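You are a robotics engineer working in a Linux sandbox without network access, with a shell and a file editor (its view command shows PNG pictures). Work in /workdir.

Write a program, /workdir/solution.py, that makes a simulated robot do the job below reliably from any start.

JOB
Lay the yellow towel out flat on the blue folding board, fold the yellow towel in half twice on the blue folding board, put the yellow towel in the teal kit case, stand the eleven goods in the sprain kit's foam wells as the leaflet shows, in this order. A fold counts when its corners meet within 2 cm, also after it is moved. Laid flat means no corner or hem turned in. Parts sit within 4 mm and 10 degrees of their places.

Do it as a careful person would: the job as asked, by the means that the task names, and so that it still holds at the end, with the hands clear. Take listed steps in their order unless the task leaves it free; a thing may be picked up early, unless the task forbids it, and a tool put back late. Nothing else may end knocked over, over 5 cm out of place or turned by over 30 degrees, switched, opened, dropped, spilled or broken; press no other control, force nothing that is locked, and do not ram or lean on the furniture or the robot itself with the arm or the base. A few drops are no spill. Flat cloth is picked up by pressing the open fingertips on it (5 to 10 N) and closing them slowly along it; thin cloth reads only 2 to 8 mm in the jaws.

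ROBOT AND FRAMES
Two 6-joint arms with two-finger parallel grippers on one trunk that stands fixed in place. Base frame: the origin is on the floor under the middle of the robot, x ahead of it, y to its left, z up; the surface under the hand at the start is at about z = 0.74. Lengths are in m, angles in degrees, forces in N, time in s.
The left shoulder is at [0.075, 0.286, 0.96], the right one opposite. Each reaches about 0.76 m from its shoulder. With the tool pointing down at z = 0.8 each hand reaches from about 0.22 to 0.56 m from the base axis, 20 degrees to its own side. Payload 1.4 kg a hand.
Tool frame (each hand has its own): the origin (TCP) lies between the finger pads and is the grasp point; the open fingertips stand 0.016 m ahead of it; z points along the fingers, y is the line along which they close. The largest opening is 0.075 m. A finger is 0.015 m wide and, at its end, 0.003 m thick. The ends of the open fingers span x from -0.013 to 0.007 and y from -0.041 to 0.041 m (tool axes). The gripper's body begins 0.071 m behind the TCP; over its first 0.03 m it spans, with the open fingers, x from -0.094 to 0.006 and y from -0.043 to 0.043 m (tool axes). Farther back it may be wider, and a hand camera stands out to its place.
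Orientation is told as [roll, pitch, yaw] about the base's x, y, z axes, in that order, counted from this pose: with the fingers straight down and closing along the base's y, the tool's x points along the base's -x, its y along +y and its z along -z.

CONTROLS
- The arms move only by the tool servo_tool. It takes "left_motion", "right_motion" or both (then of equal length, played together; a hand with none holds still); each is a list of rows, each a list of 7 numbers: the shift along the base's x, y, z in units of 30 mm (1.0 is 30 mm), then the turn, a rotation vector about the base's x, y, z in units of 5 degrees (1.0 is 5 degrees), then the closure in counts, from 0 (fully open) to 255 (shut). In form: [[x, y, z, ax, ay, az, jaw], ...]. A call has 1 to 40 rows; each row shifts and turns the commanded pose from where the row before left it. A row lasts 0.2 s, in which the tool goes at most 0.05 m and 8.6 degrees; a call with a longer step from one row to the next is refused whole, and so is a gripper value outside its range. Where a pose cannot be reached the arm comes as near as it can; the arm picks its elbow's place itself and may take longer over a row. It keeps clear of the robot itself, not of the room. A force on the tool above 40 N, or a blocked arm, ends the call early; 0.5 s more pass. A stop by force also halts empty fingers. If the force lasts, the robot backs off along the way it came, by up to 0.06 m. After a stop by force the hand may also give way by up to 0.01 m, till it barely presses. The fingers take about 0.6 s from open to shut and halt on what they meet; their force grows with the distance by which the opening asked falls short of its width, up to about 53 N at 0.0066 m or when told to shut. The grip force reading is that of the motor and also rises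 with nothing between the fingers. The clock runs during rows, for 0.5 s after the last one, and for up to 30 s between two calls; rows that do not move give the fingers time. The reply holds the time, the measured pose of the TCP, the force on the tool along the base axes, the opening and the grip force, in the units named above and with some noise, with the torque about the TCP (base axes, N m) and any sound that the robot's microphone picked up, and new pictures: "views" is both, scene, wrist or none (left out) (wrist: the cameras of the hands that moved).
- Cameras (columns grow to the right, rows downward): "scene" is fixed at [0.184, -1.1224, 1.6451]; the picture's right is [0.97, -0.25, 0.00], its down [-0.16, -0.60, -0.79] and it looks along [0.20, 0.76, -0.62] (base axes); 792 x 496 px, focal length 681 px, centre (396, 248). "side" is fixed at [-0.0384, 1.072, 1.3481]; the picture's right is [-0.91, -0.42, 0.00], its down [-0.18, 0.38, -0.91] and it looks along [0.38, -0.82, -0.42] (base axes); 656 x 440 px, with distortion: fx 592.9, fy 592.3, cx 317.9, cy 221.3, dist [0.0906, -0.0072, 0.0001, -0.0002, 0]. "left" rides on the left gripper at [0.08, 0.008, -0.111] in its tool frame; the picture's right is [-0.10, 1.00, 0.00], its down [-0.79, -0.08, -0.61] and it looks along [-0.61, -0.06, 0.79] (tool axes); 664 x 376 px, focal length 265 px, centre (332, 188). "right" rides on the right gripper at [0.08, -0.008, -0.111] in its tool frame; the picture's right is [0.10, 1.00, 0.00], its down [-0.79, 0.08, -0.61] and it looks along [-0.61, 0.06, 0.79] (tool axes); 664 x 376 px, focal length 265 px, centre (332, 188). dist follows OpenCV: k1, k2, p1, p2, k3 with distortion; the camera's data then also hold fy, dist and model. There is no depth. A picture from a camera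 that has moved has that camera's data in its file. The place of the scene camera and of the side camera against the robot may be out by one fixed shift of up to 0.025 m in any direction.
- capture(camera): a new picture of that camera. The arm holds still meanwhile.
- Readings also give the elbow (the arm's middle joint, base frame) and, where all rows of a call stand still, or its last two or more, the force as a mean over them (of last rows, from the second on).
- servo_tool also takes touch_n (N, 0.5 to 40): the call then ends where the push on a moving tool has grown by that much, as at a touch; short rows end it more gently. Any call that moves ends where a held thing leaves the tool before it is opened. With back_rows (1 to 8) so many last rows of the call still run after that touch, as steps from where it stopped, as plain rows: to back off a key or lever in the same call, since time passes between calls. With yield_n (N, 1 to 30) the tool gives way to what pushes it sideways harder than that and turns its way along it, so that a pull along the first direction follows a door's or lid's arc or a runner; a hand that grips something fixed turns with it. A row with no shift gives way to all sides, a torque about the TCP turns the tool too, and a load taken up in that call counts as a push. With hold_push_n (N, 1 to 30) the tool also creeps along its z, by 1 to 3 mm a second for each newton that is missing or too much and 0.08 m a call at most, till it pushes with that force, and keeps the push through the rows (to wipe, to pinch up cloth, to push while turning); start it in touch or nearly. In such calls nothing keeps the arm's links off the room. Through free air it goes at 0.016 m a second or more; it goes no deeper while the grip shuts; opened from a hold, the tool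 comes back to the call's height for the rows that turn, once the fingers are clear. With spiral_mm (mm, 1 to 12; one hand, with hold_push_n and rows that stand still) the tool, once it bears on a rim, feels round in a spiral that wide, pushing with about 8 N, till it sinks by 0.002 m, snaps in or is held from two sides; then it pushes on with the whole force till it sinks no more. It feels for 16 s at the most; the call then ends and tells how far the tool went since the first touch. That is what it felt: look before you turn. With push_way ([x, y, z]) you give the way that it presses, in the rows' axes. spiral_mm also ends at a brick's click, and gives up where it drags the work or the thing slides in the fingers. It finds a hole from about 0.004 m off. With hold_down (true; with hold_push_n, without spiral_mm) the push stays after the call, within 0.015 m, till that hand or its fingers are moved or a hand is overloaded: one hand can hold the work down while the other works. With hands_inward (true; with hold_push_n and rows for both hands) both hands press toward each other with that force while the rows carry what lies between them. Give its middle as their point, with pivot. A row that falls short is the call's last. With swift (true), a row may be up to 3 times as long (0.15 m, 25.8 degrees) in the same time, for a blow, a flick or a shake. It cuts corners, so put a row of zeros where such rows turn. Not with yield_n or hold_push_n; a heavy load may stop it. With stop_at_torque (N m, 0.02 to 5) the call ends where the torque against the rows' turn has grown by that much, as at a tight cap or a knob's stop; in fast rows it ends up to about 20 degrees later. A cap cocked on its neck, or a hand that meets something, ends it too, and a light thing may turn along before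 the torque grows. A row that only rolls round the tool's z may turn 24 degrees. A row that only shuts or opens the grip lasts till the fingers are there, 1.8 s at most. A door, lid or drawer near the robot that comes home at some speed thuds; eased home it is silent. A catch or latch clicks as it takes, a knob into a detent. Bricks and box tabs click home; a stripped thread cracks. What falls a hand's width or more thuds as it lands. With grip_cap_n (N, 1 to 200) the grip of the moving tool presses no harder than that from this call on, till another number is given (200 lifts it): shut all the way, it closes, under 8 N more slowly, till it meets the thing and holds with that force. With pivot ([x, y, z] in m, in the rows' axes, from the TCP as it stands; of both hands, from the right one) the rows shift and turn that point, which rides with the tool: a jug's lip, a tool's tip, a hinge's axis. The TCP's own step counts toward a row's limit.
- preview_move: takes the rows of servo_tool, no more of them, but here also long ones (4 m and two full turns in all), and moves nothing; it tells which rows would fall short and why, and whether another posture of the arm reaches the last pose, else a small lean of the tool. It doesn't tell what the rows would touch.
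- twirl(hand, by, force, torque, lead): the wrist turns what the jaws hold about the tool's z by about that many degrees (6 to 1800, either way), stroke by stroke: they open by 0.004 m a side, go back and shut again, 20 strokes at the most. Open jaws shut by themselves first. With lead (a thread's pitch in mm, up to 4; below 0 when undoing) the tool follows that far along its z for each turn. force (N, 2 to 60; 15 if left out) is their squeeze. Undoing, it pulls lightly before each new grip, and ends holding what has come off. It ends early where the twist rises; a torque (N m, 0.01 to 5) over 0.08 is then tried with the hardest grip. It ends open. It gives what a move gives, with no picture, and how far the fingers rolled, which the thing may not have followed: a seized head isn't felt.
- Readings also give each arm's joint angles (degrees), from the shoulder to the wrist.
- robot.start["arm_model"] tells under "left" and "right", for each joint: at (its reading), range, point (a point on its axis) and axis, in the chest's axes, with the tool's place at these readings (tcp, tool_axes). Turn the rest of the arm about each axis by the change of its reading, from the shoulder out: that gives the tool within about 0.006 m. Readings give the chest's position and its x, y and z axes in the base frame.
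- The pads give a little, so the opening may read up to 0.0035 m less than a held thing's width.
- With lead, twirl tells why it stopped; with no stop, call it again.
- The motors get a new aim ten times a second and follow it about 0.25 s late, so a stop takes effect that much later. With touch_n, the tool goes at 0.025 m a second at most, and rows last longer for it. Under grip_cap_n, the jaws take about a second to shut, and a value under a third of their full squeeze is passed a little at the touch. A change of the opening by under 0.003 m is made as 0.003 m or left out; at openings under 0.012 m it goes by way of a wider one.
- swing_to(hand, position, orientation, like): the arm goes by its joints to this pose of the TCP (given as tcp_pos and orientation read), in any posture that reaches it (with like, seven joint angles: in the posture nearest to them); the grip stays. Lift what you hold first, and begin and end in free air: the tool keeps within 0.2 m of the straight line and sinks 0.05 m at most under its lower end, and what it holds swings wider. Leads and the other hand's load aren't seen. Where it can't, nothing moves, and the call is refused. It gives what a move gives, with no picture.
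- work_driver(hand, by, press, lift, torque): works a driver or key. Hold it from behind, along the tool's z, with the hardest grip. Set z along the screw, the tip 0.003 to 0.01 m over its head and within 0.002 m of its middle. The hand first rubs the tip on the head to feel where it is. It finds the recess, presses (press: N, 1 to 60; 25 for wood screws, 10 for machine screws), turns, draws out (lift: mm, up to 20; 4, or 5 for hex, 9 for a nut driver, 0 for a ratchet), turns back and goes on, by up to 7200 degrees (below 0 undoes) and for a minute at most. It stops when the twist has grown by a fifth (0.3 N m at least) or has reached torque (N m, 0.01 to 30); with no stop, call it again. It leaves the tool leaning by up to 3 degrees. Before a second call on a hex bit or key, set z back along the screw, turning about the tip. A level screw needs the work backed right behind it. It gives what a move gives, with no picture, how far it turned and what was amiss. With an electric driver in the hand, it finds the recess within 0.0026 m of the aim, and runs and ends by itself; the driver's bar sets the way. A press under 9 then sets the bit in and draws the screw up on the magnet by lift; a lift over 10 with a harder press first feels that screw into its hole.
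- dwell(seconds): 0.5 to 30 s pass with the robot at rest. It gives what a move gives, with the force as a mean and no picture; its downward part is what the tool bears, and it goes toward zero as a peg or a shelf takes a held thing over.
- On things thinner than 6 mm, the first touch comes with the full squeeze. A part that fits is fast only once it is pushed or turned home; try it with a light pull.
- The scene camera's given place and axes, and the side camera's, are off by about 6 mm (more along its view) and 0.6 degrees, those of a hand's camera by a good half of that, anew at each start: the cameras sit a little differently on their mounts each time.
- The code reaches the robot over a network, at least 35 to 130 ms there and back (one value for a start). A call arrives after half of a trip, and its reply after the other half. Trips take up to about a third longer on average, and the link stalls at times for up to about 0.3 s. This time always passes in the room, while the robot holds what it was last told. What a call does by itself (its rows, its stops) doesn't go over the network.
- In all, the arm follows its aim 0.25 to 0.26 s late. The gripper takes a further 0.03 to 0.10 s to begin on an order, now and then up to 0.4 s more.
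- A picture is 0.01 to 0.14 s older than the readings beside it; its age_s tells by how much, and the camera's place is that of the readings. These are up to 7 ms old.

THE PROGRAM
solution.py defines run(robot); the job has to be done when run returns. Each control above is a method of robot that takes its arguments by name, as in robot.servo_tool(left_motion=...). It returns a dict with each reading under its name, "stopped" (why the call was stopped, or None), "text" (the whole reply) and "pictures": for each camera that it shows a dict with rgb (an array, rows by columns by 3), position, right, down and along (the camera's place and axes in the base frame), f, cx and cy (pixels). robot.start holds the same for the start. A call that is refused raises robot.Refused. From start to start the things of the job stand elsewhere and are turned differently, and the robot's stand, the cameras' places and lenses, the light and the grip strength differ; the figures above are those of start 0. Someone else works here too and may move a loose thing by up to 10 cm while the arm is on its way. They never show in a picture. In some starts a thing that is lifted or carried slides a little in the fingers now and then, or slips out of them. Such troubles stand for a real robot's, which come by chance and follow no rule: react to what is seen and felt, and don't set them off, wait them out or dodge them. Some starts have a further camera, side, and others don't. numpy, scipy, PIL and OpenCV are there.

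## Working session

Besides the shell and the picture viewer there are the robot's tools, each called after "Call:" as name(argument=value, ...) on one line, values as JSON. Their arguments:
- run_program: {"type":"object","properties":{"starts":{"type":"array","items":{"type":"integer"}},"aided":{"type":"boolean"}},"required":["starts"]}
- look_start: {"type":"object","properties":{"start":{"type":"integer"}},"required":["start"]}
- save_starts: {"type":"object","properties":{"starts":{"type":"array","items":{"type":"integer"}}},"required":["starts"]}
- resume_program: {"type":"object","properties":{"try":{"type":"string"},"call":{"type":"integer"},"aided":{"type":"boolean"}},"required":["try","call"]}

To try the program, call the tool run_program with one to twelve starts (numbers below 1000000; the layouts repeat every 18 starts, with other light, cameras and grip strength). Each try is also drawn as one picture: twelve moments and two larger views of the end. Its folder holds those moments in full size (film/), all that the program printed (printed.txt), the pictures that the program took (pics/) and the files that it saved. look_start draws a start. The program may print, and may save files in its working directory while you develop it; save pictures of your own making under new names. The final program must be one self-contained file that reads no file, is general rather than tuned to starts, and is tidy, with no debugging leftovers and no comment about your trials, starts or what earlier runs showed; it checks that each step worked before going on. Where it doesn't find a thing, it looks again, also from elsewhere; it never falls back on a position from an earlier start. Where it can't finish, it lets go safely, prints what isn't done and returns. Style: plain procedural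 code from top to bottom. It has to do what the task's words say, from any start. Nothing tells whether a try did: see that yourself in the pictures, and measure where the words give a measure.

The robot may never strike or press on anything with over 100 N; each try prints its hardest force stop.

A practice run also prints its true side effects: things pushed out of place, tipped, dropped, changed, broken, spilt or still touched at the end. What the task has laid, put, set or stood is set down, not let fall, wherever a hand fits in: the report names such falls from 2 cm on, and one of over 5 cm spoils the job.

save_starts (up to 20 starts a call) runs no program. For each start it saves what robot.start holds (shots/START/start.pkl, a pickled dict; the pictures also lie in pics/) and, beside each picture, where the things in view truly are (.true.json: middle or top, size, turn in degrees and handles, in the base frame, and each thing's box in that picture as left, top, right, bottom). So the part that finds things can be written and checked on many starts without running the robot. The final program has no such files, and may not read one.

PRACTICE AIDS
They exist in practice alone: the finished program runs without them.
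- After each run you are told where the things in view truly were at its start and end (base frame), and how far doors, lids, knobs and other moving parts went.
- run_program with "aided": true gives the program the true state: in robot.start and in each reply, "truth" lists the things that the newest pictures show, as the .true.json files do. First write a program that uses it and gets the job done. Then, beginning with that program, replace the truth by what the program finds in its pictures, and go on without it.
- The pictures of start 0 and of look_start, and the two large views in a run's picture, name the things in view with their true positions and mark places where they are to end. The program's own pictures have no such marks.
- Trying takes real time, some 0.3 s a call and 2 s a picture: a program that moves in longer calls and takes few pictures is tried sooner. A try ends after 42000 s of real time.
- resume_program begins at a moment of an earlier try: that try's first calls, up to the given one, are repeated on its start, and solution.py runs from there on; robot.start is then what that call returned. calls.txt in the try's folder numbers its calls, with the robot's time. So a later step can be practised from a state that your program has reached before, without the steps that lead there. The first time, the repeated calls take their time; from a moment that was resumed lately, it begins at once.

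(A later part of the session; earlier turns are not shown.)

```bash
cd /workdir && cat src/c_move.py
```

```text
# ------------------------------------------------------------------------------------------------ motion
# The joints stick, so each one is aimed ahead of its goal by its friction. A small filter for each joint
# keeps track of that friction and of where the motors are aimed.

def jaw_count(width):
    return float(np.clip(255 * (1 - width / OPEN), 0, 255))


def rows_for(hand, path, widths, push):
    """Rows that lead the motors along a path of joint angles, and how far each joint last turns one way."""
    q, friction, rows, run = S.q[hand], S.friction[hand], [], np.zeros(6)
    give = push @ jacobian(hand, q) / STIFFNESS
    play = np.clip((inverse(hand, S.aim[hand]) - q) / friction, -1, 1)
    beyond = inverse(hand, S.aim[hand]) - q - play * friction
    for goal, width in zip(path, widths):
        play = np.clip(play + (goal - q) / (0.06 * DEG), -1, 1)
        run = np.where(run * (goal - q) >= 0, run, 0) + goal - q
        beyond = np.where(goal == q, beyond, give)
        q, last, S.aim[hand] = goal, S.aim[hand], forward(hand, goal + friction * play + beyond)
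        turn = vector_of(S.aim[hand][1] @ last[1].T)
        rows.append([*(S.aim[hand][0] - last[0]) / 0.03, *turn / (5 * DEG), jaw_count(width)])
    return np.array(rows), run


def learn_friction(hand, run, travel):
    aim, ways = inverse(hand, S.aim[hand]), np.sign(run)
    for j in np.flatnonzero(np.abs(run) > 0.3 * DEG):
        change = min(travel[j] / (15 * DEG), 1) + 0.05
        doubt = S.doubt[hand][j] + np.diag([1, 0.2]) * change * (0.2 * JOINT_FRICTION[j]) ** 2
        slope = np.array([1, ways[j]])
        gain = doubt @ slope / (slope @ doubt @ slope + (0.04 * DEG + 0.07 * JOINT_FRICTION[j]) ** 2)
        surprise = aim[j] - S.q[hand][j] - ways[j] * S.friction[hand][j]
        change = np.clip(gain[1] * surprise, -0.15 * JOINT_FRICTION[j], 0.15 * JOINT_FRICTION[j])
        S.friction[hand][j] = np.clip(S.friction[hand][j] + change, 0.5 * JOINT_FRICTION[j], 1.5 * JOINT_FRICTION[j])
        S.doubt[hand][j] = doubt - np.outer(gain, slope @ doubt)
        aim[j] -= gain[0] * surprise
    S.aim[hand] = forward(hand, aim)


def split_rows(rows):
    """The same motion, with every row that is too long for one step cut into parts."""
    sizes = np.max([np.maximum(norm(r[:, :3]) / 1.6, norm(r[:, 3:6]) / 1.65) for r in rows.values()], 0)
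    parts = np.maximum(np.ceil(sizes), 1).astype(int)
    return {hand: np.repeat(r / np.c_[np.tile(parts[:, None], 6), np.ones(len(r))], parts, 0)
            for hand, r in rows.items()}


def send(rows, **options):
    """Play rows for one hand or both; tells whether they ran to their end."""
    rows = split_rows(rows)
    for first in range(0, len(next(iter(rows.values()))), 40):
        motions = {hand + "_motion": r[first:first + 40].tolist() for hand, r in rows.items()}
        take_readings(S.robot.servo_tool(**motions, **options))
        if S.reply["stopped"] or "out of reach" in S.reply["text"]:
            return False
    return True


def follow(paths, widths=None, free=True, pushes=None, **options):
    """Move one hand or both along paths of joint angles, with the openings and pushes that go with them."""
    rows, runs, before = {}, {}, S.q
    for hand, path in paths.items():
        width = np.broadcast_to((widths or {}).get(hand, S.jaw[hand]), len(path))
        rows[hand], runs[hand] = rows_for(hand, path, width, pushes[hand] if pushes else np.zeros(3))
        S.jaw[hand] = width[-1]
    done = send(rows, **options)
    for hand, run in runs.items():
        S.play[hand] = np.where(np.abs(run) > 0.3 * DEG, np.sign(run), S.play[hand])
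        if not done:
            S.aim[hand] = forward(hand, S.q[hand])
        if not done or "hold_push_n" in options:
            S.doubt[hand][:, 0, 0] += (2 * DEG) ** 2
        elif free and not pushes:
            learn_friction(hand, run, np.abs(S.q[hand] - before[hand]))
    return done


def shares_of(length, stride, ease):
    """How far along a way each row ends; the last rows get shorter when easing out."""
    last = [step for step in (0.002, 0.006, 0.015) if ease and step < stride]
    while sum(last) >= length and last:
        last.pop()
    count = int(np.ceil((length - sum(last)) / stride + 1e-9))
    return np.cumsum([(length - sum(last)) / count + 1e-9] * count + last[::-1]) / (length + 1e-9 * count)


def way_between(hand, a, b):
    """The length of a move, in which turns of the tool and of the joints count as well."""
    turns = np.abs(joints_for(hand, b) - joints_for(hand, a)) * [0.3, 0.4, 0.35, 0.3, 0.3, 0.3]
    return max(norm(b[0] - a[0]), 0.3 * norm(vector_of(b[1] @ a[1].T)), turns.max())


def paths_through(plans, stride):
    """Joint paths for one hand or both in straight lines through their poses, `stride` at most in each row."""
    now = {hand: tool_pose(hand) for hand in plans}
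    paths = {hand: [] for hand in plans}
    legs = list(zip(*plans.values()))
    for poses, leg_stride in zip(legs, np.broadcast_to(stride, len(legs))):
        length = max(way_between(hand, now[hand], pose) for hand, pose in zip(plans, poses))
        for hand, pose in zip(plans, poses):
            shares = shares_of(length, leg_stride, poses is legs[-1])
            paths[hand] += [joints_for(hand, blend(now[hand], pose, share)) for share in shares]
            now[hand] = pose
    return paths


def glide(plans, stride=0.03, widths=None, **options):
    return follow(paths_through(plans, stride), widths, **options)


def settle(poses, within):
    """Aim again for as long as the hands stand too far beside their poses."""
    for _ in range(3):
        off = {hand: [pose] for hand, pose in poses.items() if norm((pose[0] - tool_pose(hand)[0])[:2]) > within}
        if not off or not glide(off, 0.01):
            break


def swing(poses, widths=None):
    """Move one hand or both through free air, each joint evenly."""
    length = max(way_between(hand, tool_pose(hand), pose) for hand, pose in poses.items())
    shares = shares_of(length, 0.04, True)[:, None]
    return follow({hand: S.q[hand] + (joints_for(hand, pose) - S.q[hand]) * shares
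                   for hand, pose in poses.items()}, widths)


def work_jaws(widths, **options):
    """Change the openings row by row while the hands stay where they are."""
    return follow({hand: [S.q[hand]] * len(widths[hand]) for hand in widths}, widths, **options)


def bear_down(hands, force):
    """Aim the motors so that the hands press straight down on what they touch, without sliding."""
    rows = {}
    for hand in hands:
        give = -force * jacobian(hand, S.q[hand])[2] / STIFFNESS + S.friction[hand] * np.eye(6)[1]
        last, S.aim[hand] = S.aim[hand], forward(hand, S.q[hand] + give)
        step = np.r_[(S.aim[hand][0] - last[0]) / 0.03, vector_of(S.aim[hand][1] @ last[1].T) / (5 * DEG)]
        rows[hand] = np.tile(np.r_[step / 3, jaw_count(S.jaw[hand])], (3, 1))
    send(rows)


def shifted(pose, shift):
    return pose[0] + shift, pose[1]


def look(camera):
    picture = S.robot.capture(camera=camera)["pictures"][camera]
    if camera in HANDS:
        tcp, axes = read_pose(S.reply, camera)
        place, turn = S.mount[camera]
        S.mount[camera] = place + np.clip(axes.T @ (picture["position"] - tcp) - place, -7e-4, 7e-4) / 5, turn
    view = make_view(camera, picture)
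    locate(view)
    if camera in HANDS:
        S.slack[camera] = view.slack[:6]
    return view


# ---------------------------------------------------------------------------------------- choosing poses

def strain_of(hand, q):
    """A cost for postures near the joints' ends or with a stretched elbow."""
    room = room_of(hand, q)
    return np.where(room > 1.5 * DEG, np.maximum(1 - room / (14 * DEG), 0) ** 2, np.inf)


def leaning(heading, toward, tilt, roll=0.0):
    """Tool axes that close across `heading`, rolled about it, with the fingers leaning toward another heading."""
    return rot_z(toward) @ rot_y(-tilt) @ rot_z(heading - toward) @ rot_x(roll) @ POINTING_DOWN


def hand_corners(hand, width):
    """Points that bound a hand and its camera, in the tool's axes, without the fingertips."""
    finger = np.vstack([(FINGER[:8] + FINGER[4:12]) / 2, FINGER[4:]]) + [0, width / 2, 0]
    camera = S.mount[hand][0] + stack(*combinations(*[(-0.012, 0.012)] * 3))
    return np.vstack([finger, finger * [1, -1, 1], PALM, camera])


def furniture_gap(points):
    """The free distance from points down to the board or the case's rim, and ahead to the leaflet."""
    over_case = outside_box(to_frame(S.x[CASE], points), CASE_HALF) < 0.008
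    ahead = S.x[BOARD][0] + BOARD_HALF[0] + 0.02 + 0.35 * (points[..., 2] - TABLE_Z) - points[..., 0]
    return np.minimum(points[..., 2] - np.where(over_case, RIM_Z, BOARD_Z), ahead).min(-1)


def easiest(hand, tip, axes, cost, width, other=None):
    """The easiest of these tool axes for having the fingertips at a point; gives the pose and its cost."""
    places = np.broadcast_to(tip - axes @ FINGERTIPS, axes.shape[:-1])
    q = joints_for(hand, (places, axes))
    cost = cost + 2 * strain_of(hand, q)
    best = np.argsort(cost)[:600]
    corners = places[best, None] + hand_corners(hand, width) @ axes[best].transpose(0, 2, 1)
    if other is not None:
        gap = arm_gap(hand, q[best], other)
        cost[best] += np.where(gap > -0.04, np.minimum(gap / 0.03, 0) ** 2, np.inf)
    cost[best[(furniture_gap(corners) < 0.003) | (body_gap(hand, q[best]) < 0)]] = np.inf
    best = best[cost[best].argmin()]
    return (places[best], axes[best]), cost[best]


def pose_for_tip(hand, tip, heading, roll=0.0, tilt=10 * DEG):
    """The easiest pose with the fingertips at a point, closing about across a heading, and its cost."""
    turns, leans, tilts = combinations(np.arange(-90, 91, 10) * DEG, np.array([-25, 0, 25]) * DEG,
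                                       np.arange(-45, 88, 3) * DEG)
    axes = leaning(heading + turns, bearing(hand, tip) + leans, tilts, roll)
    return easiest(hand, tip, axes, turns ** 2 + 0.3 * leans ** 2 + 0.7 * (tilts - tilt) ** 2, 0.03)


def tip_of(hand):
    tcp, axes = tool_pose(hand)
    return tcp + axes @ FINGERTIPS


def heading_now(hand):
    return heading_of(tool_pose(hand)[1][:, 1]) - np.pi / 2


def roll_now(hand):
    return np.arcsin(tool_pose(hand)[1][2, 1])


def sight_error(camera, points):
    """About how far off points on the table come out when seen from a camera's place."""
    sight = camera - points
    steep = np.maximum(sight[..., 2] / norm(sight), 0.05)
    return np.hypot(0.0045 * norm(sight), 0.004 * np.sqrt(1 - steep ** 2)) / steep


def viewpoint(hand, points, lowest, tried=()):
    """A pose from which a hand's camera sees as many of the points as it can, closely and steeply."""
    middle = (points.min(0) + points.max(0)) / 2
    turns, tilts, distances, columns, rows = combinations(
        np.arange(-90, 91, 22.5) * DEG, np.arange(-24, 66, 8) * DEG, np.geomspace(0.17, 0.6, 9),
        [-0.6, 0, 0.6], [-0.45, -0.2])
    axes = attitude(bearing(hand, middle) + turns, tilts)
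    place, turn = camera_mount(hand, S.x)
    cameras = middle - turned(axes @ turn, unit(stack(columns, rows, 1))) * distances[:, None]
    places = cameras - axes @ place
    q = joints_for(hand, (places, axes))
    fit = np.isfinite(strain_of(hand, q)) & (np.minimum(places[:, 2], cameras[:, 2] - 0.02) > lowest)
    fit &= (body_gap(hand, q) > 0.02) & (arm_gap(hand, q, S.q[OTHER[hand]]) > 0)
    fit &= np.all([norm(places - place) > 0.04 for place in tried], 0)
    if not fit.any():
        raise Stuck("there is no place to look from")
    axes, places, cameras, q = axes[fit], places[fit], cameras[fit, None], q[fit]
    local = (points - cameras) @ axes @ turn
    uv = S.lens[hand][1] + S.lens[hand][0] * local[..., :2] / np.maximum(local[..., 2:], 1e-3)
    hidden = grow(hand_outline(hand, OPEN), 6).astype(np.float32)
    seen = in_sight(SimpleNamespace(centre=S.lens[hand][1], hidden=hidden), uv) & (uv[..., 1] > 10)
    errors = np.where(seen, np.minimum(sight_error(cameras, points), 0.009), 0.012).mean(1)
    best = (errors / 0.002 + strain_of(hand, q) + 0.15 * np.abs(q - S.q[hand]).max(1)).argmin()
    return places[best], axes[best]


def arm_balls(hand, q):
    """The centres of balls that roughly cover an arm: its forearm, its wrist, its hand and its camera."""
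    elbow, joint, centre, tcp, axes = arm_points(hand, q + S.x[PART[hand]][OFFSET])
    links = [elbow + (joint - elbow) * share for share in (0, 0.25, 0.5, 0.75, 1)] + [centre]
    parts = [(-0.044, 0, -0.115), (-0.044, 0, -0.06), (-0.01, 0, -0.015), S.mount[hand][0]]
    return np.stack(links + [tcp + axes @ part for part in parts], -2)


def arm_gap(hand, q, other_q):
    """How much closer an arm in these postures may come to the other arm with room to spare."""
    radii = np.array([0.12, 0.12, 0.11, 0.1, 0.1, 0.1, 0.085, 0.085, 0.085, 0.045])
    apart = norm(arm_balls(hand, q)[..., None, :] - arm_balls(OTHER[hand], other_q))
    return (apart - radii - radii[:, None]).min((-1, -2))


def body_gap(hand, q):
    """How much closer a hand in these postures may come to the robot's beam, post and shoulder."""
    centres, radii = arm_balls(hand, q)[..., 5:, :], np.array([0.06, 0.055, 0.068, 0.057, 0.033])
    shoulder = centres - S.base[hand]
    shoulder[..., 2] = np.maximum(shoulder[..., 2] - 0.05, 0)
    gaps = [outside_box(centres - BEAM_MIDDLE, BEAM_HALF), norm(centres[..., :2]) - 0.05, norm(shoulder) - 0.05]
    return (np.min(gaps, 0) - radii).min(-1)


def rest_pose(hand):
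    heading = 40 * DEG * SIDE[hand]
    return at_height(S.base[hand][:2] + 0.27 * direction(heading), 1.02), attitude(heading, 10 * DEG)


def travel(hand, pose, width=None):
    """Go to a pose through free air, first rising if the hand is low; tells whether it got there."""
    if tool_pose(hand)[0][2] < BOARD_Z + 0.08:
        glide({hand: [shifted(tool_pose(hand), (BOARD_Z + 0.11 - tool_pose(hand)[0][2]) * UP)]})
    return swing({hand: pose}, None if width is None else {hand: width})


def park(hand):
    """Take a hand out of the way, moving the other one first if that hinders it."""
    if norm(tool_pose(hand)[0] - rest_pose(hand)[0]) > 0.03 and not travel(hand, rest_pose(hand), OPEN):
        for each in (OTHER[hand], hand):
            travel(each, rest_pose(each), OPEN)


def look_at(hand, points, lowest, tried):
    """A picture of some points from a place that has not been tried yet."""
    pose = viewpoint(hand, points, lowest, tried)
    tried.append(pose[0])
    travel(hand, pose, OPEN)
    return look(hand)


def patch(middle, half):
    return level_grid(middle, half, np.min(half) / 3).reshape(-1, 2)


def find_case(hand):
    """Make sure of the case's place with a hand's camera."""
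    tried = []
    for _ in range(4):
        view = look_at(hand, at_height(from_frame(S.x[CASE], patch((0, 0), CASE_HALF + 0.02)), RIM_Z), 0.9, tried)
        if not view.case_seen:
            views = [view, look("scene")]
            S.x[CASE] = rough_place(views, CASE_HALF, FOAM_Z, "teal", S.x[CASE][2] + np.arange(-60, 61, 5) * DEG)
            S.cov[CASE, CASE] += np.diag([0.02, 0.02, 0.1]) ** 2
            locate(view)
        if view.case_seen:
            return view
    raise Stuck("the case is not to be found")
```

```bash
cd /workdir && cat src/d_cloth_sight.py && sed -n 1,200p src/e_towel.py
```

```text
# -------------------------------------------------------------------------------------- seeing the towel

TOWEL_SIDES, MAP_STEP = np.array([0.27, 0.30]), 0.0015


def towel_shape(views, layers=1):
    """The towel's outline as points 2 mm apart, anticlockwise, and which of them were clearly seen."""
    grid = level_grid(S.x[BOARD] - [0, 0.1, 0], BOARD_HALF + [0.1, 0.2], MAP_STEP)
    towel, ground, sure = np.zeros((3,) + grid.shape[:2], bool)
    for view in views:
        free = np.zeros(grid.shape[:2], bool)
        for z in (BOARD_Z, BOARD_Z + min(0.007 * layers - 0.0035, 0.02)):
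            uv = project(view, at_height(grid, z))
            seen, yellow = in_sight(view, uv), sample(view.yellow, uv) > 0.45
            towel |= seen & yellow
            free |= seen & ~yellow & (sample(grow(view.blue | view.teal | view.pale, 2), uv) > 0.5)
        ground |= free
        sure |= free & (sight_error(view.pose[0], at_height(grid, BOARD_Z)) < 0.007)
    patches = ndimage.label(grow(grow(towel & ~ground, -2), 2))[0]
    sizes = np.bincount(patches.ravel(), minlength=2)[1:]
    if sizes.max() * MAP_STEP ** 2 < 0.02 * TOWEL_SIDES.prod():
        return None
    mask = ndimage.binary_fill_holes(towel & ~ground & grow(patches == sizes.argmax() + 1, 4))
    cells = max(cv2.findContours(mask.astype(np.uint8), cv2.RETR_EXTERNAL, cv2.CHAIN_APPROX_NONE)[0], key=len)[:, 0]
    line = ndimage.gaussian_filter1d(grid[cells[:, 1], cells[:, 0]], 1, axis=0, mode="wrap")
    run = np.r_[0, np.cumsum(norm(np.diff(line, axis=0)))]
    even = np.arange(0, run[-1], 0.002)
    clear = grow(sure, 3)[cells[:, 1], cells[:, 0]]
    return SimpleNamespace(outline=np.c_[np.interp(even, run, line[:, 0]), np.interp(even, run, line[:, 1])],
                           clear=np.interp(even, run, clear) > 0.5,
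                           spread=mask.sum() * MAP_STEP ** 2 / TOWEL_SIDES.prod(), views=views)


def cross(a, b):
    return a[..., 0] * b[..., 1] - a[..., 1] * b[..., 0]


def corner_at(shape, index):
    """The outline at an index as a corner: its point, its two hems, and whether it is a clean right angle."""
    tip, middles, hems, waves = shape.outline[index], [], [], []
    for side in (1, -1):
        points = np.take(shape.outline, index + side * np.arange(4, 21), 0, mode="wrap")
        middles.append(points.mean(0))
        hems.append(unit(points[9:].mean(0) - points[:8].mean(0)))
        waves.append(np.abs(cross(points - middles[-1], hems[-1])).max())
    meeting = middles[0] + hems[0] * cross(middles[1] - middles[0], hems[1]) / max(cross(*hems), 1e-3)
    sharp = norm(meeting - tip) < 0.008 and cross(*hems) > np.cos(20 * DEG)
    clean = sharp and max(waves) < 0.003 and np.take(shape.clear, index + np.arange(-12, 13), mode="wrap").all()
    return SimpleNamespace(point=meeting if sharp else tip, hems=hems, index=index, clean=clean)


def corners_of(shape):
    """Every clearly seen place where the outline bends sharply outward."""
    ahead, behind = (np.roll(shape.outline, count, 0) - shape.outline for count in (-10, 10))
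    bend = np.pi - (heading_of(behind) - heading_of(ahead)) % (2 * np.pi)
    peaks = (bend == ndimage.maximum_filter1d(bend, 21, mode="wrap")) & (bend > 35 * DEG) & shape.clear
    return [corner_at(shape, index) for index in np.flatnonzero(peaks)]


def outermost(shape, scores):
    """The corner of the outline that scores highest, clean ones being preferred."""
    best = np.where(shape.clear, scores, scores - 1).argmax()
    rivals = [c for c in corners_of(shape) if scores[c.index] > scores[best] - (0.025 if c.clean else 0.008)]
    return max(rivals, key=lambda c: scores[c.index] + 0.02 * c.clean, default=corner_at(shape, best))


def bulge(shape, a, b):
    """How far the outline strays from the straight line on its way from one corner to the next."""
    points = np.roll(shape.outline, -a.index, 0)[:(b.index - a.index) % len(shape.outline) + 1]
    return np.abs(cross(points - a.point, unit(b.point - a.point))).max()


def four_corners(shape):
    """The outline's near right, far right, far left and near left corners."""
    yaw = wrap(cv2.minAreaRect(shape.outline.astype(np.float32))[2] * DEG, np.pi / 2)
    return [outermost(shape, shape.outline @ direction(yaw + turn * DEG)) for turn in (-135, -45, 45, 135)]


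def sides_of(corners):
    points = np.array([corner.point for corner in corners])
    return norm(np.roll(points, -1, 0) - points)


def lies_flat(shape):
    corners = four_corners(shape)
    missing = min((np.tile(order, 2) - sides_of(corners) for order in (TOWEL_SIDES, TOWEL_SIDES[::-1])), key=norm)
    return (all(corner.clean for corner in corners) and missing.max() < 0.016 and shape.spread > 0.94
            and max(bulge(shape, corners[i - 1], corners[i]) for i in range(4)) < 0.012)


def folded_as(shape, size, slack):
    """Whether the outline is a full rectangle that is about this deep and this long."""
    corners = four_corners(shape)
    way = heading_of(corners[2].point + corners[3].point - corners[0].point - corners[1].point)
    extent = np.ptp(to_frame(np.array([0, 0, way - np.pi / 2]), shape.outline), axis=0)
    return ((extent - size < slack).all() and (extent - size > -0.02).all()
            and shape.spread * TOWEL_SIDES.prod() > 0.8 * extent.prod())


def survey_towel(hand, points, layers=1, wanted=None):
    """Look at some points, then from elsewhere until the wanted part of the towel's outline is clear."""
    views, tried = [], []
    for _ in range(6):
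        views.append(look_at(hand, at_height(points, BOARD_Z), BOARD_Z + 0.13, tried))
        shape = towel_shape(views, layers)
        if shape is None:
            points = patch(S.x[BOARD][:2] + [0, (0, -0.3, 0.15)[len(views) % 3]], 0.18)
            continue
        unclear = ~shape.clear & (wanted(shape.outline) if wanted else True)
        if unclear.sum() < 5:
            break
        points = np.vstack([shape.outline[unclear][::4] + 0.015 * direction(a * np.pi / 2) for a in range(4)])
    if shape is None:
        raise Stuck("the towel is not to be seen")
    return shape


def look_again(hand, corner, layers=1, within=0.03):
    """A corner as a hand's camera sees it from where it is now, or None where it shows none."""
    shape = towel_shape([look(hand)], layers)
    found = [c for c in corners_of(shape) if norm(c.point - corner.point) < within] if shape else []
    return min(found, key=lambda c: norm(c.point - corner.point), default=None)


# ------------------------------------------------------------------------------------ handling the towel

BESIDE, PINCHED, TOWEL_TIME = 0.017, 0.031, 1800


class Missed(Exception):
    """A grip did not take, or did not hold."""


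def cloth_grip(hand, point, inward, width, depth, layers, turns=(-10, 10), heading=None, other=None):
    """How to pinch the cloth at some depth within a point; the outer finger dips beside an edge of so many layers."""
    dip = np.arcsin(0.0022 * (layers + 1) / width) if layers else 0.0
    turns, sides, tilts = combinations(np.linspace(*turns, 9) * DEG, [1, -1], np.arange(-40, 60, 2.5) * DEG)
    headings = inward + turns + sides * np.pi / 2
    axes = rot_z(headings) @ rot_x(-sides * dip) @ attitude(0, tilts)
    middles = at_height(point + depth * direction(inward + turns), BOARD_Z + 0.003 * max(layers, 1))
    cost = 2 * turns ** 2 + (tilts - 8 * DEG) ** 2 + (0 if heading is None else 0.2 * wrap(headings - heading) ** 2)
    pose, cost = easiest(hand, middles, axes, cost, width, S.q[OTHER[hand]] if other is None else other)
    inner = np.sign(pose[1][:2, 1] @ direction(inward))
    return SimpleNamespace(pose=pose, cost=cost, width=width, pin=FINGERTIPS + [0, inner * width / 2, 0],
                           inward=at_height(inner * pose[1][:2, 1], 0.0))


def corner_grips(choices):
    """How to pinch corners, each chosen with one of its two hems and a heading for the hand."""
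    grips = {}
    for hand in sorted(choices, reverse=True):
        corner, hem, heading = choices[hand]
        other = OTHER[hand]
        if other in choices:
            posture = joints_for(other, grips[other].pose if grips else rest_pose(other))
        else:
            posture = S.q[other]
        inward = heading_of(corner.hems[hem]) + (np.pi / 2, -np.pi / 2)[hem]
        grips[hand] = cloth_grip(hand, corner.point + BESIDE * corner.hems[hem], inward, 0.039, 0.0125, 1,
                                 ((-45, 10), (-10, 45))[hem], heading, posture)
        grips[hand].corner = corner.point
    return grips


def cost_of(grips):
    return sum(grip.cost for grip in grips.values())


def holds_cloth(hand):
    return 0.001 < opening(hand) < 0.04


def hover(grips):
    for hand in sorted(grips):
        if not np.isfinite(cost_of(grips)) or not travel(hand, shifted(grips[hand].pose, 0.075 * UP), grips[hand].width):
            raise Missed("the cloth is out of reach")


def press_and_close(grips):
    """Press the open fingertips on the cloth and close them slowly; notes in each grip where it took hold."""
    glide({hand: [shifted(grip.pose, 0.035 * UP), shifted(grip.pose, 0.001 * UP)] for hand, grip in grips.items()},
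          [0.025, 0.015], {hand: grip.width for hand, grip in grips.items()}, free=False)
    if "out of reach" in S.reply["text"]:
        raise Missed("the cloth is out of reach")
    bear_down(grips, 6)
    for hand, grip in grips.items():
        grip.spot = (tool_pose(hand)[0] + tool_pose(hand)[1] @ grip.pin)[:2]
    rows = int(max(grip.width for grip in grips.values()) / 0.0048)
    if not work_jaws({hand: np.linspace(opening(hand), 0, rows) for hand in grips}, hold_push_n=7, push_way=[0, 0, -1]):
        work_jaws({hand: np.zeros(2) for hand in grips}, free=False)
    for hand, grip in grips.items():
        grip.shut, grip.tip, grip.heading, grip.roll = tool_pose(hand), tip_of(hand), heading_now(hand), roll_now(hand)


def pinch(grips):
    """Take hold of the cloth and lift it a little; a hand that closes on nothing tries again farther in."""
    if not np.isfinite(cost_of(grips)):
        raise Missed("the cloth is out of reach")
    empty = grips
    for _ in range(3):
        press_and_close(empty)
        empty = {hand: grip for hand, grip in empty.items() if not holds_cloth(hand)}
        for grip in empty.values():
            grip.pose = shifted(grip.pose, 0.007 * grip.inward)
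        if not empty:
            break
    else:
        raise Missed("the fingers closed on nothing")
    lifts = {}
    for hand, grip in grips.items():
        slack = 0.004 * unit(tip_of(OTHER[hand]) - tip_of(hand)) * (S.jaw[OTHER[hand]] == 0)
        lifts[hand] = [shifted(grip.shut, slack + at_height(0.6 * (grip.spot - grip.tip[:2]), 0.035))]
    carry_cloth(lifts, 0.015)


def carry_cloth(plans, stride):
    """Move the hands through their poses, making sure that they keep hold of the cloth."""
    paths = paths_through(plans, stride)
    for _ in range(4):
        done = follow(paths)
        if not all(holds_cloth(hand) for hand in plans):
            raise Missed("the towel slipped")
        if done:
            return
        if "left the tool" not in (S.reply["stopped"] or ""):
            break
        reached = sum(norm(np.array(path) - S.q[hand]) for hand, path in paths.items()).argmin()
        paths = {hand: path[reached:] for hand, path in paths.items()}
    raise Missed("the arm was stopped")


def pinch_corners(choices):
    """Pinch corners after a close look at them; gives the grips."""
    hover(corner_grips(choices))
    seen = {hand: look_again(hand, choice[0]) for hand, choice in choices.items()}
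    if any(seen[hand] is None and choices[hand][0].clean for hand in choices):
        raise Missed("the corner is not where it was")
    grips = corner_grips({hand: (seen[hand] or corner, *rest) for hand, (corner, *rest) in choices.items()})
    pinch(grips)
    return grips


def lead(ways, stride=0.03):
    """Lead the fingertips of one hand or both, with the cloth, through stops; gives their last poses."""
    plans = {}
    for hand, stops in ways.items():
        plans[hand], costs = zip(*[pose_for_tip(hand, *stop) for stop in stops])
        if not np.isfinite(costs).all():
            raise Missed("the towel's way is out of reach")
    carry_cloth(plans, stride)
    return {hand: poses[-1] for hand, poses in plans.items()}


def let_go(hands, sweep=(0, 0)):
    """Open the fingers and draw them off the cloth, sweeping its hem outward."""
    away = at_height(sweep, 0.0)
    start = {hand: (tool_pose(hand), min(max(opening(hand), 0.004), 0.03)) for hand in hands}
    steps = np.array([(0, 0, 0.008), (0.05, 0.001, 0.016), (0.12, 0.002, 0.024), (0.2, 0.004, 0.032),
                      (0.3, 0.006, 0.04), (0.5, 0.006, 0.04), (0.75, 0.007, 0.04), (0.95, 0.012, 0.04),
                      (1, 0.028, 0.04), (0.9, 0.05, 0.04), (0.7, 0.075, 0.04), (0.6, 0.09, 0.04)])
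    follow({hand: [joints_for(hand, shifted(pose, share * away + z * UP)) for share, z, _ in steps]
            for hand, (pose, _) in start.items()}, {hand: width + steps[:, 2] for hand, (_, width) in start.items()})


def give_up_grips():
    """Set down on the board whatever the hands still hold of the towel."""
    tips = {hand: tip_of(hand) for hand in HANDS if S.jaw[hand] == 0 and holds_cloth(hand)}
    if not tips:
        return
    middle, plans = np.mean(list(tips.values()), 0), {}
    room = BOARD_HALF - (0.1 if middle[2] > BOARD_Z + 0.06 else 0.02)
    shift = np.clip(middle[:2], S.x[BOARD][:2] - room, S.x[BOARD][:2] + room) - middle[:2]
    for hand, tip in tips.items():
        stops = [pose_for_tip(hand, at_height(tip[:2] + shift, z), heading_now(hand)) for z in (tip[2], BOARD_Z + 0.025)]
        plans[hand] = [pose if np.isfinite(cost) else tool_pose(hand) for pose, cost in stops]
    glide(plans, 0.025)
    let_go(tips)


def lay_out(ends, headings, way, length, drag, low=0.014, tilt=10 * DEG):
    """Let the cloth hang from the hands, then draw it along `way` over the board till they are at their ends."""
    ways = {}
    for hand, end in ends.items():
        stops = [(length + drag - 0.04, length + 0.03), (length + drag, length + 0.03),
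                 (length + drag - 0.025, length), (0.045, low + 0.03), (0, low)]
        ways[hand] = [(at_height(end - back * direction(way), BOARD_Z + z), headings[hand], 0,
                       tilt if hand == "right" else 10 * DEG) for back, z in stops]
        first = 0.75 * tip_of(hand) + 0.25 * ways[hand][0][0]
        ways[hand].insert(0, (at_height(first, BOARD_Z + 0.55 * length), heading_now(hand)))
    return lead(ways, [0.03, 0.035, 0.015, 0.015, 0.025, 0.02])


# --------------------------------------------------------------------------------- laying the towel flat

def on_board(points, margin):
    return outside_box(to_frame(S.x[BOARD], points), BOARD_HALF).max() < margin


def near_right(depth):
    """Where the near right corner of a towel of this depth lies best for both arms."""
    near, right = S.x[BOARD][:2] - BOARD_HALF
    return np.array([np.clip(0.266, near + 0.018, near + 2 * BOARD_HALF[0] - depth - 0.006), right + 0.02])


def lay_sheet(span, hem, headings):
    """Lay the towel, held beside the ends of a hem this long, from the near side of the board to the far side."""
    depth = TOWEL_SIDES[int(hem < TOWEL_SIDES.mean() - 0.004)]
    end = near_right(depth) + [depth - PINCHED, (TOWEL_SIDES.sum() - depth - span) / 2 + 0.003]
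    settle(lay_out({"right": end, "left": end + [0, span - 0.006]}, headings, 0, depth - PINCHED, 0.04), 0.004)
    let_go(HANDS, (0.03, 0))


def pick_up(shape):
    """Pinch the towel with the left hand near its outline: if a corner shows, a little way along a hem from that."""
    middle, S.picks = shape.outline.mean(0), S.picks + 1
    scores = norm(shape.outline - middle) + 0.02 * unit(shape.outline - middle) @ direction(2.4 * S.picks)
    start = outermost(shape, scores)
    spots = [start.point + 0.07 * start.hems[i] + 0.024 * start.hems[1 - i] for i in (S.picks % 2, 1 - S.picks % 2)]
    spots = spots * int(start.clean) + [point + 0.028 * unit(middle - point)
                                        for point in [start.point, *shape.outline[np.argsort(-scores)[::10]]]]
    for spot in spots + [middle]:
        local = to_frame(S.x[CASE], spot)
```

```bash
cd /workdir && sed -n 200,420p src/e_towel.py; sed -n 136,170p src/b_sight.py
```

```text
        local = to_frame(S.x[CASE], spot)
        if outside_box(local, CASE_HALF) > 0.035 or outside_box(local - BAY_MIDDLE, BAY_HALF) < -0.035:
            grips = {"left": cloth_grip("left", spot, heading_of(middle - spot), 0.036, 0, 0, (-80, 80), 0)}
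            if np.isfinite(cost_of(grips)):
                hover(grips)
                seen = towel_shape(shape.views + [look("left")])
                if seen is None or seen.spread < 0.75 * shape.spread:
                    raise Missed("the towel has been moved")
                return pinch(grips)
    raise Missed("the towel is out of reach")


def draw_tail():
    """Draw the towel out over the board with the left hand, so that a corner trails; gives that corner."""
    line = near_right(0.2) + [0.085, 0.035]
    lay_out({"left": line + [0, 0.36]}, {"left": 0}, np.pi / 2, 0.385, 0.08, 0.02)
    held = tip_of("left")[:2]
    shape = survey_towel("right", patch(line + [0, 0.05], 0.1), wanted=lambda points: points[:, 1] < line[1] + 0.17)
    tail = outermost(shape, norm(shape.outline - held))
    if norm(tail.point - held) < 0.25:
        raise Missed("the towel hangs too short")
    return tail


def unfurl(shape):
    """Get from a heap to two neighbouring corners: the one that trails, and the one that hangs lowest beside it."""
    pick_up(shape)
    tail = draw_tail()
    choice = min(({"right": (tail, hem, None)} for hem in (0, 1)), key=lambda choice: cost_of(corner_grips(choice)))
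    span = norm(pinch_corners(choice)["right"].spot - tip_of("left")[:2])
    end = near_right(0.2) + [0.02, 0.025]
    lay_out({"right": end, "left": end + [0, span - 0.004]}, {"right": 30 * DEG, "left": 0}, np.pi, 0.22, 0.05,
            tilt=35 * DEG)
    let_go(["left"])
    shape = survey_towel("left", patch(end + [0.17, span / 2], 0.12), wanted=lambda points: points[:, 0] > end[0] + 0.1)
    apex = outermost(shape, shape.outline[:, 0])
    grip = pinch_corners({"left": (apex, 1, heading_of(apex.hems[1]) + np.pi)})["left"]
    span = np.clip(norm(grip.spot - tip_of("right")[:2]), *TOWEL_SIDES - 0.05)
    lay_sheet(span, span + 0.035, {"right": 10 * DEG, "left": 90 * DEG})


def best_hem(shape):
    """The whole straight hem with two clean corners that the hands can best take, as a choice for each hand."""
    corners, best, choice = [corner for corner in corners_of(shape) if corner.clean], np.inf, None
    for left, right in zip(corners, corners[1:] + corners[:1]):
        length = norm(left.point - right.point)
        if TOWEL_SIDES[0] - 0.035 < length < TOWEL_SIDES[1] + 0.012 and bulge(shape, left, right) < 0.025:
            for pair in ({"left": (left, 0), "right": (right, 1)}, {"left": (right, 1), "right": (left, 0)}):
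                way = heading_of(pair["left"][0].point - pair["right"][0].point)
                pair = {hand: (*pair[hand], way) for hand in HANDS}
                cost = cost_of(corner_grips(pair)) + wrap(way - np.pi / 2) ** 2
                if cost < best and abs(wrap(way - np.pi / 2)) < 105 * DEG:
                    best, choice = cost, pair
    return choice


def spread_out(shape):
    """Bring the towel nearer to lying flat: lay it anew by one of its hems if one shows, else unfurl it."""
    choice = best_hem(shape) if shape.spread > 0.6 and S.relaid < 3 else None
    S.relaid = S.relaid + 1 if choice else 0
    if choice:
        left, right = map(pinch_corners(choice).get, HANDS)
        lay_sheet(norm(left.spot - right.spot), norm(left.corner - right.corner), dict.fromkeys(HANDS, np.pi / 2))
    else:
        unfurl(shape)
    return patch(near_right(0.285) + 0.14, 0.15)


def near_corners(corners):
    way = heading_of(corners[3].point - corners[0].point)
    return {"right": (corners[0], 1, way), "left": (corners[3], 0, way)}


def ready_to_fold(shape):
    """Whether the towel lies flat, on the board, and where the hands can fold it."""
    corners = four_corners(shape)
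    points = np.array([corner.point for corner in corners])
    far_end = at_height(points[1] + [-PINCHED, BESIDE], BOARD_Z + 0.014)
    return (lies_flat(shape) and on_board(points, 0.005) and abs(heading_of(points[1] - points[0])) < 20 * DEG
            and cost_of(corner_grips(near_corners(corners))) < 3 and pose_for_tip("right", far_end, np.pi / 2)[1] < 2)


# ------------------------------------------------------------------------------------- folding the towel

def flip(grips, goals, layers, stagger):
    """Carry the pinched corners over in a bow and lay them on their goals, `stagger` to the left of them."""
    way = heading_of(sum(goals[hand].point - grip.corner for hand, grip in grips.items()))
    low = 0.004 + 0.009 * layers
    for shares, heights in (((0.15, 0.32, 0.52), (0.7, 0.93, 1)), ((0.7, 0.87, 0.97), (0.88, 0.58, 0.3))):
        starts = {hand: grip.spot for hand, grip in grips.items()}
        ends = {hand: from_frame(np.r_[goals[hand].point, way],
                                 to_frame(np.r_[grip.corner, way], grip.spot) * [-1, 1] + [0, stagger])
                for hand, grip in grips.items()}
        if len(grips) == 2:
            excess = max(norm(ends["left"] - ends["right"]) - norm(starts["left"] - starts["right"]), -0.003) + 0.003
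            for hand in HANDS:
                starts[hand] = starts[hand] - SIDE[hand] * 0.004 * direction(way + np.pi / 2)
                ends[hand] = ends[hand] - SIDE[hand] * excess / 2 * direction(way + np.pi / 2)
        high = np.mean([norm(ends[hand] - starts[hand]) for hand in grips]) / 2 + 0.007 * layers - 0.009
        turns = {hand: 2 * wrap(way - np.pi / 2 - grip.heading, np.pi) for hand, grip in grips.items()}
        poses = lead({hand: [(at_height(starts[hand] + share * (ends[hand] - starts[hand]), BOARD_Z + height * high),
                              grip.heading + share * np.clip(turns[hand], -0.4, 0.4))
                             for share, height in zip(shares, heights)] for hand, grip in grips.items()}, 0.02)
        if shares[-1] < 0.9:
            for hand in grips:
                seen = look_again(hand, goals[hand], layers, 0.045) or goals[hand]
                if norm(seen.point - goals[hand].point) < 0.007:
                    seen.point = (seen.point + goals[hand].point) / 2
                goals[hand] = seen
    poses = {hand: (at_height(ends[hand], BOARD_Z + low) - axes @ FINGERTIPS, axes) for hand, (_, axes) in poses.items()}
    carry_cloth({hand: [pose] for hand, pose in poses.items()}, 0.01)
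    settle(poses, 0.0025)
    let_go(grips, (0.035 * layers - 0.005) * direction(way))


def first_fold(shape):
    """Fold the near hem onto the far one, with a hand beside each corner."""
    corners = four_corners(shape)
    sides = sides_of(corners)
    S.size = TOWEL_SIDES if sides[0] + sides[2] < sides[1] + sides[3] else TOWEL_SIDES[::-1]
    flip(pinch_corners(near_corners(corners)), {"right": corners[1], "left": corners[2]}, 1, 0.005)
    return patch(shape.outline.mean(0) + [0.07, 0], (0.08, 0.16))


def pinch_side(shape, side, beside, layers, width):
    """Pinch all layers on the left or the right side, some way from the far corner; gives the corners and the grip."""
    for close_look in (True, False):
        corners = four_corners(shape)
        far, near = (corners[i].point for i in ((2, 3) if side > 0 else (1, 0)))
        grip = cloth_grip("left", far + beside * unit(near - far), heading_of(near - far) + side * np.pi / 2,
                          width, width / 2 - 0.003, layers)
        if close_look:
            hover({"left": grip})
            before, shape = shape, towel_shape(shape.views + [look("left")], layers)
            if shape is None or shape.spread < 0.8 * before.spread:
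                raise Missed("the towel has been moved")
    grip.corner = far
    pinch({"left": grip})
    if opening("left") < 0.0029 * layers:
        carry_cloth({"left": [shifted(grip.shut, at_height(grip.spot - grip.tip[:2], 0.008))]}, 0.015)
        let_go(["left"], -0.06 * grip.inward)
        raise Missed("the fingers did not take all layers")
    return corners, grip


def second_fold(shape):
    """Fold the strip's right end onto its left end."""
    corners, grip = pinch_side(shape, -1, 0.055, 2, 0.055)
    flip({"left": grip}, {"left": corners[2]}, 2, 0)
    return patch(shape.outline.mean(0) + [0, 0.07], 0.085)


def put_in_case(shape):
    """Carry the folded towel by its hems, near its four corners, and lay it in the case's bay."""
    find_case("right")
    park("right")
    corners, grip = pinch_side(shape, 1, 0.035, 4, 0.058)
    depth, length = sides_of(corners).reshape(2, 2).mean(0)
    hang = length - 0.02
    first = np.r_[corners[2].point, heading_of(corners[2].point - corners[3].point)]

    def lead_in(frame, stops, stride):
        lead({"left": [(at_height(from_frame(frame, to_frame(first, grip.tip) - [0, right]), BOARD_Z + z),
                        grip.heading + frame[2] - first[2], share * grip.roll) for right, z, share in stops]}, stride)

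    def bay():
        return np.r_[from_frame(S.x[CASE], BAY_MIDDLE + [depth / 2, length / 2 + 0.005]), S.x[CASE][2]]

    lead_in(first, [(0.3 * hang, 0.7 * hang, 0.5), (0.7 * hang, hang + 0.01, 0), (0.8 * hang, hang + 0.05, 0)], 0.02)
    lead_in(bay(), [(hang + 0.015, hang + 0.05, 0)], 0.025)
    look("scene")
    lead_in(bay(), [(hang + 0.015, hang + 0.015, 0), (hang - 0.025, hang - 0.02, 0), (0.3 * hang, 0.5 * hang, 0.5),
                    (0.01, 0.04, 1), (0, 0.016, 1)], 0.015)
    let_go(["left"], 0.025 * direction(S.x[CASE][2] + np.pi / 2))
    return patch(from_frame(S.x[CASE], BAY_MIDDLE), 0.1)


def has_reached(stage, shape):
    """Whether the towel lies flat (0), folded once (1), folded twice (2), or so folded in the case (3)."""
    if stage < 1:
        return stage < 0 or ready_to_fold(shape)
    if stage < 3:
        return folded_as(shape, S.size / [2, stage], 0.022) and on_board(shape.outline, 0.015)
    in_bay = outside_box(to_frame(S.x[CASE], shape.outline) - BAY_MIDDLE, BAY_HALF).max() < 0.003
    return folded_as(shape, S.size / 2, 0.022) and in_bay


def pack_towel():
    """Look at the towel and take the next step with it, starting over where a step has gone wrong."""
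    S.picks = S.relaid = 0
    stages, layers, points, begun = [-1], 1, patch(near_right(0.285) + 0.14, 0.15), S.reply["clock"]
    while S.reply["clock"] - begun < TOWEL_TIME:
        park("right")
        shape = survey_towel("left", points, layers)
        hoped = [stages[-1] + 1] + [stages[-1]] * (len(set(stages[-3:])) > 1) + [-1]
        stage = next(each for each in hoped if has_reached(each, shape))
        if stage == 3:
            return
        stages.append(stage)
        try:
            points = (spread_out, first_fold, second_fold, put_in_case)[stage + 1](shape)
            layers = (1, 2, 4, 4)[stage + 1]
        except Missed:
            give_up_grips()
            points, layers = patch(shape.outline.mean(0), 0.14), (1, 1, 2, 4)[stage + 1]
    raise Stuck("the towel does not come to lie neatly")
    droop = part[DROOP] * np.cos(q[..., 1:4].sum(-1, keepdims=True)) * np.eye(6)[3]
    return part[OFFSET] + part[BACKLASH] * play + droop


def real_pose(hand, part, q, play, slack):
    tcp, axes = forward(hand, q + joint_errors(part, q, play) + slack)
    return tcp + part[SHIFT], axes


def camera_mount(hand, x):
    part = x[PART[hand]]
    return S.mount[hand][0] + part[MOUNT_SHIFT], turn_of(part[MOUNT_TURN]) @ S.mount[hand][1]


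def camera_pose(view, x, slack):
    part = x[PART[view.camera]]
    if view.camera not in HANDS:
        place, axes = S.mount[view.camera]
        return place + part[3:], turn_of(part[:3]) @ axes
    tcp, axes = real_pose(view.camera, part, view.q, view.play, slack[:6])
    place, turn = camera_mount(view.camera, x)
    return tcp + axes @ place + slack[6:], axes @ turn


def given_pose(picture):
    axes = Rotation.from_matrix(np.c_[picture["right"], picture["down"], picture["along"]]).as_matrix()
    return np.array(picture["position"]), axes


def rectangle_edges(middle, half, count, extent):
    """Points and outward normals along a rectangle's sides."""
    along = np.linspace(-extent, extent, count)[:, None]
    normals = np.array([[1, 0], [-1, 0], [0, 1], [0, -1]])
    points = [middle + (normal + along * normal[::-1]) * half for normal in normals]
    return np.vstack(points), np.repeat(normals, count, 0)
```

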